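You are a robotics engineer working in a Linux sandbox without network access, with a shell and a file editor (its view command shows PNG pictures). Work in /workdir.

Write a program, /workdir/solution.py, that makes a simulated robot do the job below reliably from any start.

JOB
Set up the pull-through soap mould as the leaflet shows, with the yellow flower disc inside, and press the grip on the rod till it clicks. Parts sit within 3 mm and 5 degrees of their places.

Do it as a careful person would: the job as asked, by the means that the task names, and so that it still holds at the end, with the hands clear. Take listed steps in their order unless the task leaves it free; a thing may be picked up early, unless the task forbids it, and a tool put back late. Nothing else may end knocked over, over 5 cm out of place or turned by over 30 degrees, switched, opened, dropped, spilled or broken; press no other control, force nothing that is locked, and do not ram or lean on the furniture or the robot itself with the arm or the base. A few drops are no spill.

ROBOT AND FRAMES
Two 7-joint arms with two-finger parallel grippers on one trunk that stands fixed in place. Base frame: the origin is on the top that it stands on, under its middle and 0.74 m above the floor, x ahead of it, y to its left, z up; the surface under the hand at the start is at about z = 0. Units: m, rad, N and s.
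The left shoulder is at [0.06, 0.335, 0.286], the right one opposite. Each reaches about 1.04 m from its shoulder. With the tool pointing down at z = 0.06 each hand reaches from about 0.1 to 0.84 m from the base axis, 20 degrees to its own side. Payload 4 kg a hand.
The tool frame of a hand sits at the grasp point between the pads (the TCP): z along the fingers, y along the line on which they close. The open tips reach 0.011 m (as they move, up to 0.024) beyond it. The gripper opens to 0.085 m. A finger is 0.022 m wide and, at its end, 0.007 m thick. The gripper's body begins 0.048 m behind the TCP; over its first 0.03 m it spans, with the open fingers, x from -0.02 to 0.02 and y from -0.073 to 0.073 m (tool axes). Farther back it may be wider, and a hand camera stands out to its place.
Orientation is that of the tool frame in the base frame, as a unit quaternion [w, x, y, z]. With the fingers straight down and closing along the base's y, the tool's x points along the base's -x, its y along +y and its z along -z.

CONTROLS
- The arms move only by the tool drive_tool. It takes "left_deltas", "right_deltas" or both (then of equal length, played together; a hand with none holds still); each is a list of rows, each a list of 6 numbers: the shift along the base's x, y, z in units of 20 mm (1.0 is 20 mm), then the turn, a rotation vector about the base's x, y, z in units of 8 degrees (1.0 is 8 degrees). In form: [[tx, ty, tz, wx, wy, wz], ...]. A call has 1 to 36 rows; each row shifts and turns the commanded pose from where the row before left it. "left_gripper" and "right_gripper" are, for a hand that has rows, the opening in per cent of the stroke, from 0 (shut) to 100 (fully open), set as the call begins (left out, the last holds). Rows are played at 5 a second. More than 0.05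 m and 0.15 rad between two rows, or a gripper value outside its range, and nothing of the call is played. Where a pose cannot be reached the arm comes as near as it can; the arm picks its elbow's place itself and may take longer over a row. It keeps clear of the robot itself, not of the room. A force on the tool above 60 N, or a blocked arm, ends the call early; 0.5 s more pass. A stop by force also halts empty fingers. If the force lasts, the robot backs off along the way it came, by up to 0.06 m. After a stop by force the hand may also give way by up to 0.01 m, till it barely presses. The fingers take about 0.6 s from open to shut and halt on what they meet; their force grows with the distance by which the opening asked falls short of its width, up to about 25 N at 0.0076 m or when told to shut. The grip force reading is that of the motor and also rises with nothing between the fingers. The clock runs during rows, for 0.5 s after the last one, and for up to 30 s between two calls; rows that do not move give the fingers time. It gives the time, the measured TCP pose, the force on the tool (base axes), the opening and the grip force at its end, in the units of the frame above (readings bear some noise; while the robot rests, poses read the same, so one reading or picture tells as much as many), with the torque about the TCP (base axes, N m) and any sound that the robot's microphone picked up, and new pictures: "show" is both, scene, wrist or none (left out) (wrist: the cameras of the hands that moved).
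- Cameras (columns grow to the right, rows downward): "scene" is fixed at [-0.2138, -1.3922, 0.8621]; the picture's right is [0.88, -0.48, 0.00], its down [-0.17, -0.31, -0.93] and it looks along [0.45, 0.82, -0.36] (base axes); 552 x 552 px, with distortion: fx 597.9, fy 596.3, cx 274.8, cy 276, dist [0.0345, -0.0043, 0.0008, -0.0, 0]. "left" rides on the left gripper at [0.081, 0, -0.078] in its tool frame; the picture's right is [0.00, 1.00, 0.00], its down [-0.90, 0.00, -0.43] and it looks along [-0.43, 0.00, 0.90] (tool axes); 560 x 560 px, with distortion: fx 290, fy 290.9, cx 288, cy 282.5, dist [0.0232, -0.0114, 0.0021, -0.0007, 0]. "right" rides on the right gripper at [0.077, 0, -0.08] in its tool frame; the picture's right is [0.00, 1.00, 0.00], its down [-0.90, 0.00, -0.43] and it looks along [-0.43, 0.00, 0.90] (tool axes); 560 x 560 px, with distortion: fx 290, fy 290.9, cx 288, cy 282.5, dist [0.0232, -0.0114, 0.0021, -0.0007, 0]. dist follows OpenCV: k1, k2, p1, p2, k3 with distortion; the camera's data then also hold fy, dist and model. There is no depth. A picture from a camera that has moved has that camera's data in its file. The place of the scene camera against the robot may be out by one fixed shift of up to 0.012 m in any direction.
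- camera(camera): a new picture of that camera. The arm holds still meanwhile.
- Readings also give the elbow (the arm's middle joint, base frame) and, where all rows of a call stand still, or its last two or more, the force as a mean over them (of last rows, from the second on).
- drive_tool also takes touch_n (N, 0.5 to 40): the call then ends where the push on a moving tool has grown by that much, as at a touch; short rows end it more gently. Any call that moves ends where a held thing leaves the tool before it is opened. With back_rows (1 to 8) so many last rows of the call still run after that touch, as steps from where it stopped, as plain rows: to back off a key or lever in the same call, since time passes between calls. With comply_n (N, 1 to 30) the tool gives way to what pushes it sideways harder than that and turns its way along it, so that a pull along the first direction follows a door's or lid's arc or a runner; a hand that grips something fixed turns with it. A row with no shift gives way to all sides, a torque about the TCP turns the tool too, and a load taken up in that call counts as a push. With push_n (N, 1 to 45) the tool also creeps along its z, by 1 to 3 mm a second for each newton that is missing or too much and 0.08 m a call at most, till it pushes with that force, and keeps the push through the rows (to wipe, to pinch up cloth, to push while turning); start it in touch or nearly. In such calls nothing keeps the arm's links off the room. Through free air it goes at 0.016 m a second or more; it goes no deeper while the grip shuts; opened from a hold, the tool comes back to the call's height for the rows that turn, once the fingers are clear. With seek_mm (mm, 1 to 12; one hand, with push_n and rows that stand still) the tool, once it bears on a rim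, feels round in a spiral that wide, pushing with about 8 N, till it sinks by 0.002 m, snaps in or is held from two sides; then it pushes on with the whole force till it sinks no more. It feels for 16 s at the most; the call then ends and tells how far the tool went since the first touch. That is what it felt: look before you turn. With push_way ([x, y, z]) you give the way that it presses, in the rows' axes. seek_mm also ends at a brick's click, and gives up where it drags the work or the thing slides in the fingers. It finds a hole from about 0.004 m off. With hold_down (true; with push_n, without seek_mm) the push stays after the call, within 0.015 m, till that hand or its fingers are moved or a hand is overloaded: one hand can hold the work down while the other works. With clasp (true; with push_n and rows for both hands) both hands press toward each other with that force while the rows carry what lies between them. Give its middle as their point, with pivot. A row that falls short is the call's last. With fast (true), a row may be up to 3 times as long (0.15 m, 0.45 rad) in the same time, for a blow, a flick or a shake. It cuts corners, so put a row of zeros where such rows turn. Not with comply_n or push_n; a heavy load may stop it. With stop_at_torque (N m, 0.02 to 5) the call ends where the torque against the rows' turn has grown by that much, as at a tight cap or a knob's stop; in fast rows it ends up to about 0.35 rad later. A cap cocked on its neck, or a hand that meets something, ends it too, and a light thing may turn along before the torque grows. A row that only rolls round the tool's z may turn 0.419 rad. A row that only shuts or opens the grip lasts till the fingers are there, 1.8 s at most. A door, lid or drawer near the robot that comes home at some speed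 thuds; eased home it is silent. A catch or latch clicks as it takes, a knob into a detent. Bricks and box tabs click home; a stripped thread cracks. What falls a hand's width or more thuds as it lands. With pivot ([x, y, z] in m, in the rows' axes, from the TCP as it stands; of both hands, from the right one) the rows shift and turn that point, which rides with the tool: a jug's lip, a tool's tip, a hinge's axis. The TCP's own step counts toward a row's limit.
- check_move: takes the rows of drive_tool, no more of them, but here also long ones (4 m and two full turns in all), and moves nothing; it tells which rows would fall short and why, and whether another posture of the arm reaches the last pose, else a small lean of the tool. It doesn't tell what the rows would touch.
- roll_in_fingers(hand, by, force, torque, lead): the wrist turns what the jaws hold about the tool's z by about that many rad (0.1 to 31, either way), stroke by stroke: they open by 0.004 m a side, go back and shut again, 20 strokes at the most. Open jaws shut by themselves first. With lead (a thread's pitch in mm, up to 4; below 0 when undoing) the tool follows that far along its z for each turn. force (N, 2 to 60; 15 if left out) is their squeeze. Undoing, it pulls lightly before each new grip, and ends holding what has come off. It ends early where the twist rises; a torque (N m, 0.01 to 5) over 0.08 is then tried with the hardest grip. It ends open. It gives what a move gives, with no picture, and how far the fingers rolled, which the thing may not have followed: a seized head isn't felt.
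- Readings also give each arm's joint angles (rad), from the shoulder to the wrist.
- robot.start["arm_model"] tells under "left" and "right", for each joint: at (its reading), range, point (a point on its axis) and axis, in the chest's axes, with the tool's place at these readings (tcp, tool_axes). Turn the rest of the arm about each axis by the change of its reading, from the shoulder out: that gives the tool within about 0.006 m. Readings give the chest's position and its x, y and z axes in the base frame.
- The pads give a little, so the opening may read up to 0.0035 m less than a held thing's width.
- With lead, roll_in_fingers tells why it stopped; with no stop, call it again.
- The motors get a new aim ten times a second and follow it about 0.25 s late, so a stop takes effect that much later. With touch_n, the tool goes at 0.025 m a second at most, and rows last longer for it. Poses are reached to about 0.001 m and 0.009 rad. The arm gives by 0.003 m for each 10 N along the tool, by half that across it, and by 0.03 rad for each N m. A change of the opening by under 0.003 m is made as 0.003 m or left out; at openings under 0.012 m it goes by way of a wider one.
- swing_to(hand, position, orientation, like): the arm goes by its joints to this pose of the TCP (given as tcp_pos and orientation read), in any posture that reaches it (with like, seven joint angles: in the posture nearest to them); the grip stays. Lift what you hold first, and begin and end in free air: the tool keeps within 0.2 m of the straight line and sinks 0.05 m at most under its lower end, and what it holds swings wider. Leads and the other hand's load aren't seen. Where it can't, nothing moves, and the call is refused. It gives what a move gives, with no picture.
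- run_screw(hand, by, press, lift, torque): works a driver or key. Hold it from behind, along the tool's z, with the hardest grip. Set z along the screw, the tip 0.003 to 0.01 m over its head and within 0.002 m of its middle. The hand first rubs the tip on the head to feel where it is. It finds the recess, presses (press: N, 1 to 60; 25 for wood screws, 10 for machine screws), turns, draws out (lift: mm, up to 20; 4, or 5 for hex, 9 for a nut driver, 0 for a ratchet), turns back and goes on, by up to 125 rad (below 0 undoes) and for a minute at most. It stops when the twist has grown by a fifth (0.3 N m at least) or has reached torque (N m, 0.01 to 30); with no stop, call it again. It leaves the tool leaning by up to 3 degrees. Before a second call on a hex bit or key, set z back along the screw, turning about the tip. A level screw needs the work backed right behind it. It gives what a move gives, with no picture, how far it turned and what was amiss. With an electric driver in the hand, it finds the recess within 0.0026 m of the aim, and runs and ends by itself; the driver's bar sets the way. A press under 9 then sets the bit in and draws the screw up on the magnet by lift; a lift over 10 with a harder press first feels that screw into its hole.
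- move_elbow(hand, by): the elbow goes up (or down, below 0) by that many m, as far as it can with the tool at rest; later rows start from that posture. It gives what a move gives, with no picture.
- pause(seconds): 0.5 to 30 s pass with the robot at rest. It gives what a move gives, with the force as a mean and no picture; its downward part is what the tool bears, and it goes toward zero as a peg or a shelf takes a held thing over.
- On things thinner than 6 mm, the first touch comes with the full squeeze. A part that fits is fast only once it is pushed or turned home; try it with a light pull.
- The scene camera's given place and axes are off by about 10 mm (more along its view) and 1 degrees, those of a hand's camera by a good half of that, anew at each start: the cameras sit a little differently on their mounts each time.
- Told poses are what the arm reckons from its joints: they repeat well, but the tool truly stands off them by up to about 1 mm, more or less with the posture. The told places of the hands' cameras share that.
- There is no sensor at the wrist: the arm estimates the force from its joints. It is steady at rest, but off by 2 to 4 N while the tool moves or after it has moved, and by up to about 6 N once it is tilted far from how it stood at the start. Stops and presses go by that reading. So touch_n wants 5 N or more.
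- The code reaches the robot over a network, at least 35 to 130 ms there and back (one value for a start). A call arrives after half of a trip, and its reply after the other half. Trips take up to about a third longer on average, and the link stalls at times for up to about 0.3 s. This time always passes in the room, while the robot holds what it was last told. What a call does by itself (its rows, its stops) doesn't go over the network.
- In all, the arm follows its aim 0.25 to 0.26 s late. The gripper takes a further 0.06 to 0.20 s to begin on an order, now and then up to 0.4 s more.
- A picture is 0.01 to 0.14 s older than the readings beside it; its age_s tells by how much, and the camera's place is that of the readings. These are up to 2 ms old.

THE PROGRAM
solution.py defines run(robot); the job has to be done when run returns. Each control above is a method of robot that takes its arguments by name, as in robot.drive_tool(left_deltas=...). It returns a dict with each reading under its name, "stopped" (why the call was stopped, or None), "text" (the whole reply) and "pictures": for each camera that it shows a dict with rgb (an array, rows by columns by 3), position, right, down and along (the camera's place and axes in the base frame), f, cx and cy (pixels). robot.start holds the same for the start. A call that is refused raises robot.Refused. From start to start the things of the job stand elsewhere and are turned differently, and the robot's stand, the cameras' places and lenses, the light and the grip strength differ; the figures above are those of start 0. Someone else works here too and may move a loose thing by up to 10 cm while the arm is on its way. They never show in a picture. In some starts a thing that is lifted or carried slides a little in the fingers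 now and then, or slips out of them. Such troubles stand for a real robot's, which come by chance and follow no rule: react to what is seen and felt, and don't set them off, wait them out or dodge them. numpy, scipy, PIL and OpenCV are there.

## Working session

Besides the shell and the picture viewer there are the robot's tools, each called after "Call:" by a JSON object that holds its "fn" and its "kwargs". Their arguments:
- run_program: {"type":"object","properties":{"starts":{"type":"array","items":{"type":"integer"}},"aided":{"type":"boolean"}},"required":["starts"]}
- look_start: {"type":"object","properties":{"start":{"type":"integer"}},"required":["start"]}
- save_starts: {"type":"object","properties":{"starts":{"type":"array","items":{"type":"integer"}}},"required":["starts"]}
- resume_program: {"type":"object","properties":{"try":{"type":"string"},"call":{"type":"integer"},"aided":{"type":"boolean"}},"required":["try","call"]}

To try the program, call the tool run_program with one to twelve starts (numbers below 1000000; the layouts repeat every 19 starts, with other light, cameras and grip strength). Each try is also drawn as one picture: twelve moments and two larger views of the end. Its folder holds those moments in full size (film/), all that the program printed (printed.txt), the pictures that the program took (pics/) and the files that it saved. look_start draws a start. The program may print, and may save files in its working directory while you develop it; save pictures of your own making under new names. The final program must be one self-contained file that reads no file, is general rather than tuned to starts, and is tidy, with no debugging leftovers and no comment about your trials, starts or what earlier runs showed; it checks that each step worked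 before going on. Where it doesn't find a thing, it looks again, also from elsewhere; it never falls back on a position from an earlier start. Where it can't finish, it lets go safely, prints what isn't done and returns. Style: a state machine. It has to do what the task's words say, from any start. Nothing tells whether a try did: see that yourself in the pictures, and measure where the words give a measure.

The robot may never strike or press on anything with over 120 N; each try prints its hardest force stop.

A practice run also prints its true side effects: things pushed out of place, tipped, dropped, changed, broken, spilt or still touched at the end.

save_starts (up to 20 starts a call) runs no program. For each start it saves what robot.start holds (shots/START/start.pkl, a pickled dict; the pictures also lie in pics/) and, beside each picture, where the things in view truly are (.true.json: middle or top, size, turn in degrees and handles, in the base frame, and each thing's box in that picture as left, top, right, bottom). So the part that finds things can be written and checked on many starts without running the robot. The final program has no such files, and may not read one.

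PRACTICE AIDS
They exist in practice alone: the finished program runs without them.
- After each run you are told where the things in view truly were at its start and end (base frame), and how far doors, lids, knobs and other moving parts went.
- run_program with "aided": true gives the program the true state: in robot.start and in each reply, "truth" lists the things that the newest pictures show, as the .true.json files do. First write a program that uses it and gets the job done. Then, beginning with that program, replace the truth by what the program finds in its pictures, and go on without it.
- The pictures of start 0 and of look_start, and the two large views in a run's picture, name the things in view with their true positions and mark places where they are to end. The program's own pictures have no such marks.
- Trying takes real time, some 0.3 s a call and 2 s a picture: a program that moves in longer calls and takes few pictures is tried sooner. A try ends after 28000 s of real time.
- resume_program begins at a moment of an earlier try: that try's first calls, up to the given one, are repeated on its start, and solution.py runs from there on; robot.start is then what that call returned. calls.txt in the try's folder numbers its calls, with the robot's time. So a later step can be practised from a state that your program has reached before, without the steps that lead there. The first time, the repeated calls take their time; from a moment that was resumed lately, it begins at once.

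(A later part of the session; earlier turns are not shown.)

```bash
cd /workdir; cut -c1-200 runs/019_start7/log.txt | head -60; echo; grep -n -A25 "== carry collar" runs/019_start12/log.txt | cut -c1-220 | head -50; grep -E "RESULT|press [0-9]|foot \[|^== (level|finish)" runs/019_start{5,12}/log.txt | cut -c1-160
```

```text
== orient None None #0 t0 real 0
== choose None None #21 t42 real 54
== fetch cap None #21 t42 real 54
  fit1 #26 | cap d[0.2 -0.8 0.1] 0.2° t0.2 s0.85/339 err[0.0 -0.9 0.1] T0
  fit2 #28 | cap d[-0.2 -0.0 0.1] 0.1° t0.3 s0.80/420 err[-0.2 -1.0 0.2] T0
  fit3 #30 | cap d[0.1 0.1 0.1] 0.1° t0.3 s0.69/489 err[-0.1 -0.8 0.2] T0
== carry cap right #33 t74 real 79
  among4 #40 | cap d[-0.5 0.5 1.1] 0.2° t0.4 s0.60/719 err[-0.1 -0.8 0.4] T1
  fit5 #40 | foot d[0.5 0.5 0.1] 0.2° t0.1 s0.69/805 err[-0.4 0.1 -0.4] T0
  fit6 #40 | cap d[-0.1 -0.1 -0.4] 0.2° t0.4 s0.52/246 err[-0.2 -0.9 0.0] T1 | foot d[0.0 -0.2 -0.0] 0.0° t0.1 s0.64/802 err[-0.3 -0.0 -0.5] T0
== seat cap right #44 t88 real 100
== press cap right #50 t99 real 110
press (cap): there is no free way for the right arm
== recover cap right #51 t101 real 111
== choose cap right #55 t108 real 116
== fetch cap right #55 t108 real 116
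  fit7 #59 | cap d[0.7 -0.1 0.1] 0.1° t0.1 s0.79/315 err[0.5 -1.1 1.1] T0
  fit8 #61 | cap d[-0.3 -0.2 0.0] 0.2° t0.3 s0.73/385 err[0.2 -1.4 1.1] T0
  fit9 #63 | cap d[0.4 0.2 0.0] 0.1° t0.4 s0.68/441 err[0.6 -1.2 1.1] T0
== carry cap right #66 t125 real 135
  among10 #73 | cap d[-0.4 0.2 0.1] 0.1° t0.4 s0.53/716 err[-0.6 -0.4 0.7] T0
  fit11 #73 | foot d[-0.3 0.5 -0.5] 0.0° t0.1 s0.28/802 err[0.3 -0.5 -36.0] T0
  fit12 #73 | cap d[0.1 -0.7 -0.3] 0.2° t0.2 s0.42/240 err[-0.5 -1.1 0.4] T0 | foot d[0.0 0.1 0.2] 0.0° t0.1 s0.25/804 err[0.4 -0.4 -35.8] T0
carry (cap): the foot is not where it was
== recover cap right #73 t133 real 151
== choose cap right #79 t145 real 168
choose (cap): the foot is nowhere to be seen
== recover cap right #116 t259 real 326
== choose cap right #120 t269 real 338
   #144 swing_to heard: thud
== choose cap right #158 t384 real 487
== carry cap right #158 t384 real 487
carry (cap): there is no free way for the right arm
== recover cap right #158 t384 real 487
== choose cap right #162 t396 real 501
== carry cap right #162 t396 real 501
carry (cap): there is no free way for the right arm

104:== carry collar left #292 t610 real 677
105-   #294 swing_to heard: thud | stopped (left hand): the held thing left the tool; the commanded pose is now the measured one
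106-carry (collar): the collar slipped out of the fingers
107-== recover collar left #294 t613 real 682
108-== choose collar left #299 t624 real 690
109-== choose collar left #308 t644 real 706
110-== fetch collar left #308 t644 real 706
111-fetch (collar): no hand can take the collar
112-== recover collar left #308 t644 real 707
113-== choose collar left #312 t652 real 712
114-== fetch collar left #312 t652 real 712
115-fetch (collar): no hand can take the collar
116-== recover collar left #312 t652 real 713
117-== choose collar left #314 t655 real 715
118-== fetch collar left #314 t655 real 715
119-fetch (collar): no hand can take the collar
120-== recover collar left #314 t655 real 716
121-== choose collar left #316 t658 real 718
122-== fetch collar left #316 t658 real 718
123-fetch (collar): no hand can take the collar
runs/019_start5/log.txt:   press 12 [0.5 0.8 2.2] [ 0.5 -2.5 13.4] 0.012
runs/019_start5/log.txt:   press 35 [0.3 1.1 1.2] [-3.1 -7.2 35.9] 0.012
runs/019_start5/log.txt:RESULT cap [0.1 0.5 0.8] 0.8
runs/019_start5/log.txt:RESULT rod [-0.3  0.4  1.4] 0.0
runs/019_start5/log.txt:RESULT disc [-0.3  0.6  1.3] 0.3
runs/019_start5/log.txt:   press 12 [ 1.6 -0.8 11.3] [ 0.8  3.2 12.7] 0.0417
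runs/019_start5/log.txt:   press 28 [ 1.8 -1.9  0.1] [-3.1  4.1 28.3] 0.0403
runs/019_start5/log.txt:RESULT pipe [0.6 0.7 1.5] 0.3
runs/019_start12/log.txt:== level_foot cap None #21 t42 real 52
runs/019_start12/log.txt:   foot [ 0.6 -0.9 -8.8] 0.0148
runs/019_start12/log.txt:   foot [ 0.8 -0.1 -7.4] 0.0148
runs/019_start12/log.txt:   press 12 [0.4 1.5 0.9] [-1.8 -2.7 11.5] 0.0116
runs/019_start12/log.txt:   press 35 [0.4 2.2 0.8] [-2.4 -9.2 36.4] 0.0127
runs/019_start12/log.txt:RESULT cap [0.1 0.1 0.5] 0.5
runs/019_start12/log.txt:RESULT rod [-0.3  0.5  1.3] 0.1
runs/019_start12/log.txt:RESULT disc [ 0.3 -0.1  1.1] 0.1
runs/019_start12/log.txt:   press 12 [0.2 1.4 7.2] [-0.2 -1.4 11.1] 0.0416
runs/019_start12/log.txt:   press 28 [0.7 1.9 1.1] [-1.  -5.  28.3] 0.0404
runs/019_start12/log.txt:RESULT pipe [-0.3 -0.   1.2] 0.0
```

```bash
cd /workdir && wc -l src/*.py && cat src/a_base.py src/b_shapes.py
```

```text
  224 src/a_base.py
  119 src/b_shapes.py
  282 src/c_fit.py
  132 src/d_find.py
  201 src/e_plan.py
  147 src/f_hand.py
  176 src/g_cell.py
  354 src/h_job.py
 1635 total
import collections
import contextlib
import copy
import itertools

import cv2
import numpy as np
from scipy.optimize import minimize
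from scipy.spatial.transform import Rotation

MM = 0.001
UP = np.array([0.0, 0.0, 1.0])
SIDES = ("left", "right")


# ----------------------------------------------------------------------------
# Poses (4 x 4 matrices in the base frame)
# ----------------------------------------------------------------------------

def unit(v):
    return v / np.maximum(np.linalg.norm(v, axis=-1, keepdims=True), 1e-12)


def norm(v):
    return float(np.linalg.norm(v))


def rotation(vector):
    return cv2.Rodrigues(np.asarray(vector, float))[0]


def rotation_vector(matrix):
    return Rotation.from_matrix(matrix).as_rotvec()


def about(axis, degrees):
    return rotation(np.eye(3)["xyz".index(axis)] * np.radians(degrees))


def pose(position=(0, 0, 0), axes=None):
    t = np.eye(4)
    t[:3, 3] = position
    if axes is not None:
        t[:3, :3] = axes
    return t


def inverse(t):
    return pose(-t[:3, :3].T @ t[:3, 3], t[:3, :3].T)


def apply(t, points):
    return np.asarray(points) @ t[:3, :3].T + t[:3, 3]


def shifted(t, by):
    return pose(t[:3, 3] + by, t[:3, :3])


def swing(a, b):
    """The shortest rotation that takes direction a to direction b."""
    axis = np.cross(a, b)
    if norm(axis) < 1e-9:
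        return np.eye(3) if a @ b > 0 else rotation(np.pi * unit(np.cross(a, a[[1, 2, 0]] + [0.1, 0.2, 0.4])))
    return rotation(unit(axis) * np.arctan2(norm(axis), a @ b))


def angle(a, b):
    return float(np.degrees(np.arctan2(norm(np.cross(a, b)), a @ b)))


def heading(degrees):
    return np.array([np.cos(np.radians(degrees)), np.sin(np.radians(degrees)), 0.0])


def bearing(v):
    return float(np.degrees(np.arctan2(v[1], v[0])))


def leaning(azimuth, lean):
    """Tool axes with the camera toward azimuth and the hand leaning that way."""
    return about("z", azimuth) @ about("y", lean) @ np.diag([1.0, -1.0, -1.0])


# ----------------------------------------------------------------------------
# The robot's shape and kinematics
# ----------------------------------------------------------------------------

STROKE = 0.085
CAMERA_PLACE = np.array([0.077, 0.0, -0.08])
CAMERA_VIEW = np.array([-0.431, 0.0, 0.902])


def fingertip(opening):
    """How far the fingertips reach beyond the TCP at this opening."""
    return np.sqrt(0.0575 ** 2 - (opening / 2 - 0.0057) ** 2) - 0.033


def hand_boxes(opening):
    """The hand as boxes (pose in the tool frame, half sizes); the two pads come first."""
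    def box(centre, half):
        return pose(centre), np.array(half)

    def bar(a, b, width, thickness):
        a, b = np.array(a), np.array(b)
        return pose((a + b) / 2, swing(UP, unit(b - a))), np.array([width, thickness, norm(b - a) / 2])

    w, tip = opening / 2, fingertip(opening)
    knuckle = np.arctan2(-0.0061, 0.0315) + 0.8 * (1 - opening / STROKE)
    y, z = 0.0306 + 0.032 * np.cos(knuckle), -0.0835 + 0.032 * np.sin(knuckle)
    boxes = [box((0, s * (w + 0.00375), tip - 0.019), (0.011, 0.00375, 0.019)) for s in (1, -1)]
    for s in (1, -1):
        boxes += [box((0, s * (w + 0.0105), tip - 0.032), (0.009, 0.0035, 0.017)),
                  box((0, s * (w + 0.0165), tip - 0.048), (0.0135, 0.0145, 0.009)),
                  bar((0, s * 0.0132, -0.0775), (0, s * (w + 0.0075), tip - 0.041), 0.0195, 0.006),
                  bar((0, s * y, z - 0.005), (0, s * (w + 0.0255), tip - 0.047), 0.012, 0.0065),
                  bar((0, s * 0.0306, -0.0835), (0, s * y, z), 0.012, 0.007)]
    return boxes + [box((0, 0, -0.059), (0.014, 0.022, 0.011)),
                    box((0, 0, -0.083), (0.016, 0.04, 0.015)),
                    box((0, 0, -0.121), (0.0375, 0.0375, 0.024)),
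                    box((-0.041, 0, -0.1), (0.011, 0.018, 0.017)),
                    (pose((0.075, 0, -0.094), about("y", -25.5)), np.array([0.014, 0.02, 0.014])),
                    bar((0.08, 0, -0.095), (0.035, 0, -0.12), 0.006, 0.006),
                    box((0.05, 0, -0.153), (0.022, 0.046, 0.014))]


def box_points(frame, half, pitch):
    """Points on the surface of a box."""
    steps = [np.linspace(-h, h, int(np.ceil(2 * h / pitch)) + 1) for h in half]
    grid = np.array(list(itertools.product(*steps)))
    return apply(frame, grid[(np.abs(grid) >= half - 1e-9).any(axis=1)])


class Kinematics:
    """Forward and inverse kinematics of one arm, for many postures at a time."""

    def __init__(self, start, side):
        model = start["arm_model"][side]
        chest = pose(start["chest position"], np.array(start["chest axes"]).T)
        self.rest = np.array(model["at"])
        self.limits = np.array(model["range"])
        self.points = apply(chest, model["point"])
        self.axes = unit(np.array(model["axis"]) @ chest[:3, :3].T)
        self.tool = chest @ pose(model["tcp"], Rotation.from_matrix(np.array(model["tool_axes"]).T).as_matrix())
        self.skew = np.array([np.cross(np.eye(3), a) for a in self.axes])
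        tool, points, axes = (a[0] for a in self.forward(np.zeros((1, 7))))
        self.shoulder = np.r_[points[0, :2], points[1, 2]]
        self.lengths = np.diff([points[1, 2], points[3, 2], points[5, 2], tool[2, 3]])
        self.signs = np.sign(np.r_[axes[::2, 2], axes[1::2, 1]])[[0, 4, 1, 5, 2, 6, 3]]
        self.zero_axes = tool[:3, :3]

    def forward(self, q):
        """Tool poses, and a point and the axis of each joint."""
        d = (q - self.rest)[:, :, None, None]
        turns = np.eye(3) + np.sin(d) * self.skew + (1 - np.cos(d)) * (self.skew @ self.skew)
        r, t = np.broadcast_to(np.eye(3), (len(q), 3, 3)), np.zeros((len(q), 3))
        points, axes = np.empty((len(q), 7, 3)), np.empty((len(q), 7, 3))
        for i in range(7):
            points[:, i], axes[:, i] = r @ self.points[i] + t, r @ self.axes[i]
            r = r @ turns[:, i]
            t = points[:, i] - r @ self.points[i]
        tool = np.tile(np.eye(4), (len(q), 1, 1))
        tool[:, :3, :3], tool[:, :3, 3] = r @ self.tool[:3, :3], r @ self.tool[:3, 3] + t
        return tool, points, axes

    def follow(self, q, goals, rounds=4):
        """Postures at the goals by the least joint motion, as the arm itself moves."""
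        for _ in range(rounds):
            tool, points, axes = self.forward(q)
            turn = Rotation.from_matrix(goals[:, :3, :3] @ tool[:, :3, :3].transpose(0, 2, 1)).as_rotvec()
            error = np.hstack([goals[:, :3, 3] - tool[:, :3, 3], turn])
            jt = np.concatenate([np.cross(axes, tool[:, None, :3, 3] - points), axes], axis=2)
            q = q + (jt @ np.linalg.solve(jt.transpose(0, 2, 1) @ jt + 1e-5 * np.eye(6), error[..., None]))[..., 0]
        return q, np.abs(error).max(axis=1) < 0.002

    def slack(self, q):
        """The least distance of any joint from the ends of its range."""
        return np.minimum(q - self.limits[:, 0], self.limits[:, 1] - q).min(axis=-1)

    def solve(self, goals, swivels=(0, -15, 15, -30, 30, -50, 50)):
        """Postures for tool poses, taking shoulder and wrist as ball joints.

        Gives the postures that lie within the joints' ranges, the index of the
        goal of each, and by how many degrees its elbow is swung from the top.
        """
        upper, fore, hand = self.lengths
        index, swivel = (a.ravel() for a in np.meshgrid(np.arange(len(goals)), swivels, indexing="ij"))
        reach = goals[index, :3, 3] - hand * goals[index, :3, 2] - self.shoulder
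        span = np.linalg.norm(reach, axis=1, keepdims=True)
        along = reach / span
        top = unit(UP - along * along[:, 2:])
        out = top * np.cos(np.radians(swivel))[:, None] + np.cross(along, top) * np.sin(np.radians(swivel))[:, None]
        foot = (upper ** 2 - fore ** 2 + span ** 2) / (2 * span)
        elbow = foot * along + np.sqrt(np.maximum(upper ** 2 - foot ** 2, 0)) * out
        z = unit(elbow)
        y = unit(np.cross(out, along))
        arm = np.stack([np.cross(y, z), y, z], axis=2)
        z = unit(reach - elbow)
        forearm = np.stack([np.cross(y, z), y, z], axis=2)
        bend = np.arccos(np.clip(np.sum(arm[:, :, 2] * z, axis=1), -1, 1))
        wrist = forearm.transpose(0, 2, 1) @ goals[index, :3, :3] @ self.zero_axes.T

        def ball(m, s):
            return np.stack([np.arctan2(s * m[:, 1, 2], s * m[:, 0, 2]), s * np.arccos(np.clip(m[:, 2, 2], -1, 1)),
                             np.arctan2(s * m[:, 2, 1], -s * m[:, 2, 0])], axis=1)

        q = np.vstack([np.hstack([ball(arm, a), bend[:, None], ball(wrist, b)])
                       for a in (1, -1) for b in (1, -1)]) * self.signs
        good = (self.slack(q) > 0.05) & np.tile(span[:, 0] < upper + fore - 0.01, 4)
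        return q[good], np.tile(index, 4)[good], np.tile(swivel, 4)[good]

    def links(self, q):
        """Tool poses, and the arm from the shoulder to the flange as balls (centres, radii)."""
        tool, p, a = self.forward(q)
        flange = tool[:, :3, 3] - 0.17 * tool[:, :3, 2]

        def chain(u, v, n):
            return [u + (v - u) * k / n for k in range(1, n)]

        balls = (chain(p[:, 1], p[:, 3], 8) + [p[:, 3] + 0.03 * a[:, 3], p[:, 3] - 0.03 * a[:, 3]]
                 + chain(p[:, 3], p[:, 5], 7) + [p[:, 5] + 0.025 * a[:, 5], p[:, 5] - 0.025 * a[:, 5]]
                 + chain(p[:, 5], flange, 4) + [flange])
        radii = np.array([0.058] * 7 + [0.058] * 2 + [0.052] * 6 + [0.047] * 2 + [0.052, 0.048, 0.044, 0.044])
        return tool, np.stack(balls, axis=1), radii


# ----------------------------------------------------------------------------
# The things' shapes and colours
# ----------------------------------------------------------------------------

def box_entry(origin, rays, half):
    """The multiple of each ray at which it enters a box about zero; infinite where it misses."""
    a, b = (-half - origin) / (rays + 1e-12), (half - origin) / (rays + 1e-12)
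    enter, leave = np.minimum(a, b).max(axis=-1), np.maximum(a, b).min(axis=-1)
    return np.where((enter < leave) & (enter > 0), enter, np.inf)


class Shape:
    """A solid turned about z from outlines of (radius, height), and a plate between two corners; all in mm."""

    def __init__(self, *outlines, plate=None):
        rings = [np.array(o, float) * MM for o in outlines] or [np.zeros((0, 2))]
        self.a = np.vstack(rings)
        self.b = np.vstack([np.roll(r, -1, axis=0) for r in rings])
        self.plate = None if plate is None else np.array(plate) * MM
        self.skin = self.surface(0.015, 12)
        self.height, self.radius = self.skin[:, 2].max(), np.hypot(*self.skin[:, :2].T).max()

    def surface(self, pitch, spokes, inset=0.0):
        """Points on the outer walls and the plate, so many m inside them."""
        ring = np.array([heading(a) for a in np.arange(spokes) * 360 / spokes])
        points = [ring * (r - min(inset, r)) + z * UP for a, b in zip(self.a, self.b) if b[1] > a[1]
                  for r, z in np.linspace(a, b, int((b[1] - a[1]) / pitch) + 2)]
        if self.plate is not None:
            half = np.ptp(self.plate, axis=0) / 2
            points.append(box_points(pose(self.plate.mean(axis=0)), np.maximum(half - inset, 0), max(pitch, half.max() / 6)))
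        return np.vstack(points)

    def hit(self, origin, rays):
        """The least multiple of each ray from the origin that meets the solid."""
        (r0, z0), (r1, z1) = self.a.T, self.b.T
        dr, dz = r1 - r0, z1 - z0
        flat = np.abs(dz) < 1e-9
        slope = dr / np.where(flat, 1, dz)
        at_origin = r0 + slope * (origin[2] - z0)
        d = rays[:, :, None]
        a = d[:, 0] ** 2 + d[:, 1] ** 2 - (slope * d[:, 2]) ** 2
        b = origin[0] * d[:, 0] + origin[1] * d[:, 1] - at_origin * slope * d[:, 2]
        c = origin[0] ** 2 + origin[1] ** 2 - at_origin ** 2
        with np.errstate(invalid="ignore", divide="ignore"):
            root = np.sqrt(b * b - a * c)
            t = np.where(flat, (z0 - origin[2]) / d[:, 2], np.stack([(-b - root) / a, (-b + root) / a]))
            share = np.where(flat, (np.hypot(origin[0] + t * d[:, 0], origin[1] + t * d[:, 1]) - r0) / dr,
                             (origin[2] + t * d[:, 2] - z0) / dz)
        first = np.where((share >= 0) & (share <= 1) & (t > 0), t, np.inf).min(axis=(0, 2), initial=np.inf)
        if self.plate is not None:
            first = np.minimum(first, box_entry(origin - self.plate.mean(axis=0), rays, np.ptp(self.plate, axis=0) / 2))
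        return first

    def edges(self, eye, pitch):
        """Points and tangents of the creases and contours that an eye at this place sees."""
        points, tangents = [], []

        def line(u, v):
            n = int(norm(v - u) / pitch)
            points.append(u + (v - u) * ((np.arange(n) + 0.5) / max(n, 1))[:, None])
            tangents.append(np.tile(unit(v - u), (n, 1)))

        for (r, z), (r1, z1) in zip(self.a, self.b):
            if r > 0:
                t = np.linspace(0, 2 * np.pi, max(8, int(2 * np.pi * r / pitch)), endpoint=False)
                points.append(np.stack([r * np.cos(t), r * np.sin(t), np.full(len(t), z)], axis=1))
                tangents.append(np.stack([-np.sin(t), np.cos(t), 0 * t], axis=1))
            if z1 > z:
                cosine = (r + (r1 - r) / (z1 - z) * (eye[2] - z)) / max(np.hypot(*eye[:2]), 1e-9)
                for side in (-1, 1) if abs(cosine) < 1 else ():
                    out = heading(bearing(eye) + side * np.degrees(np.arccos(cosine)))
                    line(r * out + z * UP, r1 * out + z1 * UP)
        if self.plate is not None:
            for u, v in itertools.combinations(np.array(list(itertools.product(*self.plate.T))), 2):
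                if (u == v).sum() == 2:
                    line(u, v)
        points, tangents = np.vstack(points), np.vstack(tangents)
        distance = np.linalg.norm(points - eye, axis=1)
        seen = self.hit(eye, (points - eye) / distance[:, None]) > distance - 0.3 * MM
        return points[seen], tangents[seen]


DISC = Shape([(3.4, 0), (7.5, 0), (7.5, 17), (3.4, 17)], [(19.2, 0), (21.5, 0), (21.5, 3), (19.2, 3)])
SHAPES = {
    "foot": Shape([(0, 26), (29.5, 26), (30.6, 38), (42.3, 38), (42.3, 26), (0, 25)][::-1],
                  plate=[(-55, -55, 4), (55, 55, 26)]),
    "cap": Shape([(0, 0), (28.4, 0), (28.5, 28), (26.6, 28), (25.5, 7), (8.6, 7), (8.6, 3.5), (0, 3.5)]),
    "rod": Shape([(0, 0), (7.8, 0), (8, 4), (3, 4), (3, 183.7), (1.7, 186), (0, 186)]),
    "disc": DISC,
    "pipe": Shape([(22.5, 0), (24.9, 0), (24.9, 120), (22.5, 120)]),
    "collar": Shape([(26, 0), (28.7, 0), (28.7, 17), (11.7, 17), (10.4, 13), (26, 13)]),
    "spout": Shape([(7.5, 0), (10, 0), (10, 16.5), (14.9, 16.5), (28, 37.6), (28, 47), (26, 47), (26, 38), (7.5, 16.5)]),
    "grip": Shape([(4.5, 0), (8, 0), (11, 12), (11, 21), (8, 25), (0, 25), (0, 15), (3.2, 15), (3.2, 2)]),
    "star": DISC,
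    "wheel": DISC,
    "board": Shape(plate=[(-130, -290, 8.6), (130, 290, 9)]),
    "leaflet": Shape(plate=[(0, -210, 0), (0.4, 210, 325)]),
}
BOARD_TOP = 0.009
LEAFLET_SLOPE = 35.5
SHINY = ("rod",)

# Each colour is a stretch in (log red/green, log blue/green), with its width and its range of log brightness.
COLOURS = {
    "foot": ((0.36, -0.23), (0.65, -0.6), 0.05, (3, 6)),
    "cap": ((0.62, -0.1), (1.3, -0.3), 0.1, (2, 6)),
    "rod": ((-0.01, 0.0), (-0.07, -0.04), 0.04, (4.1, 6)),
    "disc": ((0.14, -0.65), (0.27, -1.9), 0.09, (3, 6)),
    "pipe": ((0.0, -0.05), (0.06, -0.14), 0.04, (3.4, 6)),
    "collar": ((-0.01, 0.01), (-0.06, -0.02), 0.03, (2, 4.65)),
    "spout": ((-0.5, -0.1), (-1.3, -0.1), 0.09, (2, 6)),
    "grip": ((0.22, -0.16), (0.28, -0.27), 0.03, (3, 4.55)),
    "star": ((-0.28, 0.2), (-0.9, 0.6), 0.09, (3, 6)),
    "wheel": ((0.08, 0.25), (0.4, 0.8), 0.09, (3, 6)),
    "board": ((-0.235, -0.1), (-0.205, -0.1), 0.04, (3.5, 6)),
    "leaflet": ((0.0, -0.04), (0.04, -0.08), 0.04, (4.5, 6)),
}
```

```bash
cd /workdir && cat src/c_fit.py
```

```text
# ----------------------------------------------------------------------------
# Pictures, and fitting shapes to their edges
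# ----------------------------------------------------------------------------

def hidden(eye, points, screens, bodies=()):
    """Which points lie behind one of the screens (blocks) or bodies."""
    rays, distance = unit(points - eye), np.linalg.norm(points - eye, axis=1)
    covered = np.zeros(len(points), bool)

    def passing(middle, radius):
        gap = norm(middle - eye)
        return np.flatnonzero(rays @ (middle - eye) >= (np.sqrt(gap ** 2 - radius ** 2) if gap > radius else -gap))

    for block in screens:
        near = passing(block.frame[:3, 3], norm(block.half) + MM)
        if len(near):
            entry = box_entry(apply(block.inward, eye), rays[near] @ block.frame[:3, :3], block.half + MM / 2)
            covered[near] |= entry < distance[near]
    for body in bodies:
        near = passing(body.middle, np.hypot(body.shape.radius, body.shape.height / 2))
        if len(near):
            entry = body.shape.hit(apply(inverse(body.pose), eye), rays[near] @ body.pose[:3, :3])
            covered[near] |= entry < distance[near] - MM
    return covered


class Lens:
    """What a camera's data leave out: how it truly sits on its mount, and its colour cast."""

    def __init__(self):
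        self.mount, self.cast = np.eye(4), np.zeros(2)


class View:
    """A hand camera's picture; screens are the blocks that hide things in it."""

    def __init__(self, picture, lens, screens):
        self.image = picture["rgb"].astype(np.float32)
        axes = np.stack([picture[k] for k in ("right", "down", "along")], axis=1)
        self.told = pose(picture["position"], Rotation.from_matrix(axes).as_matrix())
        self.matrix = np.array([[picture["f"], 0, picture["cx"]], [0, picture["fy"], picture["cy"]], [0, 0, 1]])
        self.distortion = np.array(picture["dist"], float)
        self.lens, self.screens, self.shift = lens, screens, np.zeros(3)
        logs = np.log(cv2.GaussianBlur(self.image, (0, 0), 0.8) + 8)
        self.tint, self.brightness = logs[..., ::2] - logs[..., 1:2], logs.mean(axis=2)
        self.grid = np.mgrid[2:self.image.shape[0]:4, 2:self.image.shape[1]:4][::-1].reshape(2, -1).T
        self.likenesses = {}

    @property
    def pose(self):
        return shifted(self.told @ self.lens.mount, self.shift)

    def project(self, points):
        """Pixels of points; those far outside the field of view land outside the picture."""
        local = apply(inverse(self.pose), points)
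        x, y = np.moveaxis(np.clip(local[..., :2] / np.maximum(local[..., 2:], 1e-6), -1.6, 1.6), -1, 0)
        k1, k2, p1, p2, k3 = self.distortion
        r = x * x + y * y
        gain = 1 + np.minimum(r, 2.5) * (k1 + np.minimum(r, 2.5) * (k2 + np.minimum(r, 2.5) * k3))
        bent = np.stack([x * gain + 2 * p1 * x * y + p2 * (r + 2 * x * x),
                         y * gain + p1 * (r + 2 * y * y) + 2 * p2 * x * y], axis=-1)
        return bent * np.diag(self.matrix)[:2] + self.matrix[:2, 2]

    def rays(self, pixels):
        flat = cv2.undistortPoints(np.array(pixels, float).reshape(-1, 1, 2), self.matrix, self.distortion)[:, 0]
        return unit(np.c_[flat, np.ones(len(flat))]) @ self.pose[:3, :3].T

    def within(self, pixels, margin=0):
        return ((pixels >= margin) & (pixels <= np.array(self.image.shape[1::-1]) - 1 - margin)).all(axis=-1)

    def hidden(self, points, others=()):
        return hidden(self.pose[:3, 3], points, self.screens, others)

    def likeness(self, name):
        """How much each pixel has the thing's colour, from 0 to 1."""
        if name not in self.likenesses:
            a, b, width, (darkest, brightest) = (np.array(v, np.float32) for v in COLOURS[name])
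            offset = self.tint - (self.lens.cast + a).astype(np.float32)
            share = np.clip(offset @ (b - a) / ((b - a) @ (b - a)), 0, 1)
            square = ((offset - share[..., None] * (b - a)) ** 2).sum(axis=2) / (width ** 2 + 2 * np.exp(-2 * self.brightness))
            beyond = np.maximum(np.maximum(darkest - self.brightness, self.brightness - brightest), 0) / 0.15
            self.likenesses[name] = np.minimum(1.3 * np.exp(-(square + beyond ** 2) / 2), 1)
        return self.likenesses[name]

    def votes(self, name, others=()):
        """How much each pixel speaks for the thing (1) or against it (-1); 0 where the bench is hidden."""
        eye, rays = self.pose[:3, 3], self.rays(self.grid)
        bench = eye + rays * ((0.012 - eye[2]) / np.minimum(rays[:, 2], -0.1))[:, None]
        seen = (rays[:, 2] < -0.1) & ~self.hidden(bench, others)
        seen = cv2.resize(seen.reshape(-1, len(np.unique(self.grid[:, 0]))).astype(np.float32), self.image.shape[1::-1])
        seen[[0, -1]] = seen[:, [0, -1]] = 0
        return (2 * self.likeness(name) - 1) * seen

    def balance(self):
        """Take the camera's colour cast from the kit's board, if enough of it shows."""
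        green = np.mean(COLOURS["board"][:2], axis=0)
        below = self.grid[self.rays(self.grid)[:, 2] < -0.8]
        tints, cast = self.tint[below[:, 1], below[:, 0]] - green, np.zeros(2)
        for width in (0.15, 0.08, 0.05):
            near = np.linalg.norm(tints - cast, axis=1) < width
            if near.sum() < 300:
                return
            cast = np.median(tints[near], axis=0)
        self.lens.cast = cast


def sample(image, pixels):
    flat = pixels.reshape(len(pixels), -1, 2).astype(np.float32)
    values = cv2.remap(image, flat, None, cv2.INTER_LINEAR, borderMode=cv2.BORDER_REPLICATE)
    return values.reshape(pixels.shape[:-1] + image.shape[2:])


class Body:
    """A shape at a pose, with a prior: where it is expected, and how surely along and about which axes."""

    def __init__(self, name, where, spread=(30, 30, 30), swing_spread=(30, 30, 30), axes=None):
        self.name, self.shape, self.pose = name, SHAPES[name], where.copy()
        self.support, self.seen = 0.0, 0
        self.expect(spread, swing_spread, axes)

    def expect(self, spread, swing_spread, axes=None):
        """Take the present pose as the expected one, give or take so many mm and degrees."""
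        axes = np.eye(3) if axes is None else axes
        self.expected = self.pose.copy()
        self.certainty = np.zeros((6, 6))
        self.certainty[:3, :3] = axes / (np.array(spread) * MM) ** 2 @ axes.T
        self.certainty[3:, 3:] = axes / np.radians(swing_spread) ** 2 @ axes.T
        return self

    @property
    def place(self):
        return self.pose[:3, 3]

    @property
    def axis(self):
        return self.pose[:3, 2]

    @property
    def tilt(self):
        return angle(self.axis, UP)

    @property
    def middle(self):
        return self.at(self.shape.height / 2)

    @property
    def lowest(self):
        return apply(self.pose, self.shape.skin)[:, 2].min()

    @property
    def evidence(self):
        """How much the edges that were found outweigh those that were missed."""
        return self.seen * (self.support - 0.25)

    def at(self, height):
        return self.place + height * self.axis

    def edges(self, view, others=(), pitch=3.0):
        """The visible edge points, their pixels and normals, and the pixels that they move per m."""
        eye = view.pose[:3, 3]
        distance = norm(self.middle - eye)
        if not view.within(view.project(apply(self.pose, self.shape.skin))).any():
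            return None
        points, tangents = self.shape.edges(apply(inverse(self.pose), eye), pitch * distance / view.matrix[0, 0])
        points, tangents = apply(self.pose, points), tangents @ self.pose[:3, :3].T
        moved = view.project(points + 1e-4 * np.vstack([np.zeros(3), np.eye(3)])[:, None])
        pixels, slopes = moved[0], (moved[1:] - moved[0]) / 1e-4
        along = np.einsum("nk,knj->nj", tangents, slopes)
        normals = unit(along)[:, ::-1] * [1, -1]
        keep = view.within(pixels, 4) & (np.linalg.norm(along, axis=1) * distance > 0.15 * view.matrix[0, 0])
        keep[keep] = ~view.hidden(points[keep], [b for b in others if b.name != self.name])
        if keep.sum() < 8:
            return None
        return points[keep], pixels[keep], normals[keep], np.einsum("nj,knj->nk", normals, slopes)[keep]

    def match(self, view, pixels, normals, reach):
        """Along each normal, the offset in pixels of the picture's matching edge, and its weight from 0 to 1.

        An edge has to show the body's colour on the sides where the body lies, unless it is shiny.
        With a long reach, all points first vote on a common shift.
        """
        steps = np.arange(-reach - 2, reach + 2.01, 0.5)
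        line = pixels[:, None] + normals[:, None] * steps[:, None]
        aside = (normals[:, ::-1] * [1, -1])[:, None, None] * np.array([-1.2, 0, 1.2])[:, None]
        colours = sample(view.image, line[:, :, None] + aside).mean(axis=2)
        slope = np.linalg.norm(colours[:, 4:-2] - colours[:, 2:-4], axis=2) / (25 + colours.mean(axis=(1, 2)))[:, None]
        before, here, after = slope[:, :-2], slope[:, 1:-1], slope[:, 2:]
        steps = steps[4:-4]

        like = sample(view.likeness(self.name), line)
        rays = view.rays(np.vstack([pixels - 1.5 * normals, pixels + 1.5 * normals])) @ self.pose[:3, :3]
        inside = np.isfinite(self.shape.hit(apply(inverse(self.pose), view.pose[:3, 3]), rays)).reshape(2, -1, 1)
        like = np.stack([np.maximum(like[:, :-8], like[:, 1:-7]), np.maximum(like[:, 8:], like[:, 7:-1])])
        agreement = 0.8 if self.name in SHINY else np.where(inside, 0.3 + 0.7 * like, 1 - 0.7 * like).prod(axis=0)
        clear = np.where((here >= before) & (here > after), np.clip((here - 0.015) / 0.07, 0, 1), 0) * agreement

        common = np.zeros(len(pixels))
        if reach > 3:
            shifts = np.mgrid[-reach:reach + 1, -reach:reach + 1].reshape(2, -1).T
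            shifts = shifts[np.linalg.norm(shifts, axis=1) <= reach]
            blurred = cv2.blur(cv2.dilate(clear, np.ones((1, 3))), (3, 1))
            columns = np.round(2 * (normals @ shifts.T + reach)).astype(int)
            votes = np.take_along_axis(blurred, columns, axis=1).sum(axis=0)
            common = normals @ shifts[np.argmax(votes * (1 - 0.2 * np.linalg.norm(shifts, axis=1) / reach))]
        window = min(reach, 3)
        merit = clear * (0.15 + here) * np.exp(-((steps - common[:, None]) / window) ** 2)
        best = np.arange(len(pixels)), merit.argmax(axis=1)
        bend = np.minimum(before[best] - 2 * here[best] + after[best], -1e-9)
        offset = steps[best[1]] + np.clip(0.25 * (before[best] - after[best]) / bend, -0.25, 0.25)
        return offset, clear[best] / (1 + ((offset - common) / (0.35 * window)) ** 2)


def fit(bodies, views, reaches=(5, 3, 2, 2), others=(), lenses=(), play=0.0):
    """Move the bodies till their edges lie on those of the views.

    The mounts of the given lenses are corrected along with them, and each view
    may shift by about play (m). Each body's support becomes the share of its
    visible edges that was found.
    """
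    first_view, first_mount = 6 * len(bodies), 6 * len(bodies) + 3 * len(views)
    size = first_mount + 6 * len(lenses)
    for reach in reaches:
        matrix, vector = np.zeros((size, size)), np.zeros(size)

        def prior(first, certainty, error):
            span = slice(first, first + len(error))
            matrix[span, span] += certainty
            vector[span] += certainty @ error

        for i, body in enumerate(bodies):
            prior(6 * i, body.certainty, np.r_[body.expected[:3, 3] - body.place,
                                               rotation_vector(body.expected[:3, :3] @ body.pose[:3, :3].T)])
            found = [np.zeros(0)]
            for j, view in enumerate(views):
                edges = body.edges(view, [*bodies, *others], 3 if reach <= 3 else 4.5)
                if edges is None:
                    continue
                points, pixels, normals, slopes = edges
                offset, weight = body.match(view, pixels, normals, reach)
                found.append(weight)
                weight = weight * weight.mean()
                columns = [np.arange(6) + 6 * i, np.arange(3) + first_view + 3 * j]
                blocks = [slopes, np.cross(points - body.place, slopes), -slopes]
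                if view.lens in lenses:
                    camera = view.pose
                    columns.append(np.arange(6) + first_mount + 6 * lenses.index(view.lens))
                    blocks += [-slopes @ camera[:3, :3], -np.cross(points - camera[:3, 3], slopes) @ camera[:3, :3]]
                columns, jacobian = np.concatenate(columns), np.hstack(blocks)
                matrix[np.ix_(columns, columns)] += jacobian.T * weight @ jacobian
                vector[columns] += jacobian.T @ (weight * offset)
            found = np.concatenate(found)
            body.support, body.seen = found.sum() / max(len(found), 20), len(found)
        for j, view in enumerate(views):
            prior(first_view + 3 * j, np.eye(3) / max(play, 1e-6) ** 2, -view.shift)
        for k, lens in enumerate(lenses):
            prior(first_mount + 6 * k, np.diag(1 / np.repeat([6 * MM, 0.012], 3) ** 2),
                  -np.r_[lens.mount[:3, 3], rotation_vector(lens.mount[:3, :3])])
        step = np.linalg.solve(matrix, vector)
        for i, body in enumerate(bodies):
            body.pose = pose(body.place + step[6 * i:6 * i + 3], rotation(step[6 * i + 3:6 * i + 6]) @ body.pose[:3, :3])
        for j, view in enumerate(views):
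            view.shift = view.shift + step[first_view + 3 * j:][:3]
        for k, lens in enumerate(lenses):
            change = step[first_mount + 6 * k:][:6]
            lens.mount = lens.mount @ pose(change[:3], rotation(change[3:]))
    for view in views:
        view.shift = np.zeros(3)


def fit_among(body, trials, views, others):
    """Fit the body from whichever of the trial poses agrees best with the views; the first is the likeliest."""
    rivals = [copy.copy(body) for _ in trials]
    for rival, where in zip(rivals, trials):
        rival.pose = rival.expected = where
    first = rivals[0]
    for reaches, kept in (((6, 3), 3), ((4, 3, 2, 2), 1)):
        for rival in rivals:
            fit([rival], views, reaches, others, play=MM)
        rivals = sorted(rivals, key=lambda rival: -rival.evidence - 0.01 * rival.seen * (rival is first))[:kept]
    vars(body).update(vars(rivals[0]))
```

```bash
cd /workdir && cat src/d_find.py
```

```text
# ----------------------------------------------------------------------------
# Finding things
# ----------------------------------------------------------------------------

BENCH = ((0.04, -0.44), (0.66, 0.68))
FOUND = 0.33
# The tilts, in degrees, at which each thing can come to rest.
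RESTS = {"cap": (0, 90, 180), "rod": (90,), "disc": (0, 20, 135, 180), "pipe": (0, 90), "collar": (0, 20, 90, 180),
         "spout": (0, 63, 180), "grip": (0, 82, 180)}


class Outline:
    """Tells how much of a thing's colour its outline takes in, less the other colours, at poses near a first one."""

    def __init__(self, body, views, votes, margin):
        self.shape, self.sights = body.shape, []
        for view, image in zip(views, votes):
            eye = view.pose[:3, 3]
            scale = view.matrix[0, 0] / norm(body.middle - eye)
            pixels = view.project(apply(body.pose, body.shape.skin))
            low = np.maximum(pixels.min(axis=0) - margin * scale, 0)
            high = np.minimum(pixels.max(axis=0) + margin * scale, image.shape[::-1])
            if (high - low).min() > 5:
                step = np.sqrt((high - low).prod() / (5000 if body.name in ("rod", "board", "leaflet") else 700))
                grid = np.mgrid[low[0]:high[0]:step, low[1]:high[1]:step].reshape(2, -1).T
                weights = sample(image, grid[:, None])[:, 0] * (step / scale) ** 2
                if weights.any():
                    self.sights.append((eye, view.rays(grid[weights != 0]), weights[weights != 0]))

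    def area(self, where):
        return sum(weights[np.isfinite(self.shape.hit(apply(inverse(where), eye), rays @ where[:3, :3]))].sum()
                   for eye, rays, weights in self.sights)

    def settle(self, body, step):
        """Slide and turn the body to the best pose, by first steps of so many m; gives the area."""
        middle, first = body.middle, body.pose
        arm = max(body.shape.radius, body.shape.height / 2)
        count = 2 if body.shape.plate is None and not round(body.tilt) % 180 else 3

        def placed(x):
            turn = rotation(UP * x[2:].sum() / arm)
            return pose(middle + [*x[:2], 0], turn) @ shifted(first, -middle)

        best = minimize(lambda x: -self.area(placed(x)), np.zeros(count), method="Nelder-Mead", options={
            "initial_simplex": step * np.eye(count + 1, count, -1), "xatol": step / 8, "fatol": np.inf, "maxfev": 60})
        body.pose = placed(best.x)
        return -best.fun


def find_sheet(name, views):
    """The board or the leaflet, or None."""
    slope = about("y", LEAFLET_SLOPE * (name == "leaflet"))
    body = Body(name, pose((0.4, 0.1, 0), slope))
    outline = Outline(body, views, [view.votes(name) for view in views], 1.0)
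    body.pose = max((pose(p, slope) for p in np.mgrid[0.2:0.7:0.1, -0.2:0.5:0.1, 0:1].reshape(3, -1).T), key=outline.area)
    if max(outline.settle(body, step) for step in (0.04, 0.01)) < 0.02:
        return None
    fit([body.expect((30, 30, 0.1), (0.01, 0.01, 5))], views, (12, 6, 3), play=0.008)
    return body


def attitudes(name):
    """The ways in which a thing may stand or lie, in groups that look alike."""
    if name == "foot":
        return [[about("z", yaw) for yaw in range(0, 90, 10)]]
    step = {"rod": 5, "pipe": 12}.get(name, 30)
    return [[about("z", yaw) @ about("y", tilt) for yaw in range(0, 360 if tilt % 180 else 1, step)]
            for tilt in RESTS.get(name, (0,))]


def guesses(name, views, votes, area, levels):
    """A few poses for each way of resting on the given levels at which the thing's colour fills its shape."""
    shape, thin = SHAPES[name], name == "rod"
    pitch = 0.003 if thin else 0.005
    grid = np.mgrid[area[0][0]:area[1][0]:pitch, area[0][1]:area[1][1]:pitch, 0:1].reshape(3, -1).T
    points = np.unique((shape.surface(0.012, 6, 0.003) - UP * shape.height / 2).round(3), axis=0)
    narrow, wide = ([cv2.dilate(image, np.ones((size, size))) for image in votes] for size in (3, 5 if thin else 15))

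    def tally(images, places):
        chunks = np.array_split(places, len(places) // 30000 + 1)
        return np.concatenate([sum(sample(image, view.project(chunk)).mean(axis=1) for image, view in zip(images, views))
                               for chunk in chunks])

    found = []
    for group in attitudes(name):
        resting = -((shape.skin - UP * shape.height / 2) @ group[0].T)[:, 2].min() + 0.004 * (name == "foot")
        middles = np.vstack([grid + UP * (resting + level) for level in levels])
        strength = tally(wide, middles[:, None])
        likely = np.argsort(-strength)[:900 if len(group) < 40 else 500]
        middles = middles[likely[strength[likely] > 0]]
        if not len(middles):
            continue
        scores = np.array([tally(narrow, middles[:, None] + points @ axes.T) for axes in group])
        for _ in range(4 if thin else 2):
            turn, place = np.unravel_index(scores.argmax(), scores.shape)
            if scores[turn, place] < -0.4 * len(views):
                break
            found.append(Body(name, pose(middles[place] - group[turn][:, 2] * shape.height / 2, group[turn])))
            near = np.linalg.norm(middles - middles[place], axis=1) < max(0.02, shape.height / 4)
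            alike = np.array([axes[:, 2] @ group[turn][:, 2] > 0.5 for axes in group])
            scores[np.ix_(alike, near)] = -np.inf
    return found


def best_views(body, views, count):
    """The views that show most of the body."""
    points = apply(body.pose, body.shape.skin[::5])

    def merit(view):
        shown = view.within(view.project(points), 5) & ~view.hidden(points)
        return shown.mean() / norm(view.pose[:3, 3] - body.middle) ** 0.5

    return sorted(views, key=merit, reverse=True)[:count]


def sketches(name, views, others=(), area=BENCH, levels=(0, BOARD_TOP)):
    """The likeliest poses of a thing by its colour and outline alone, best first."""
    votes = [view.votes(name, others) for view in views]
    bodies = guesses(name, views, votes, area, levels + (0.027,) * (name == "rod"))
    areas = [Outline(body, views, votes, 0.012).settle(body, 0.003 if name == "rod" else 0.006) for body in bodies]
    return [bodies[i] for i in np.argsort(areas)[::-1][:6] if areas[i] >= min(max(areas) / 2, max(areas) - 0.001)]


def find(name, views, others=(), **where):
    """The thing as the views show it, or None."""
    trials = sketches(name, views, others, **where)
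    for body in trials:
        fit([body.expect((12, 12, 5), (15, 15, 15))], best_views(body, views, 4), (7, 5, 3, 2, 2), others, play=MM)
    return max((body for body in trials if body.support > FOUND and body.lowest > -0.003), default=None,
               key=lambda body: body.evidence * (1.3 if body.tilt < 30 else 1))
```

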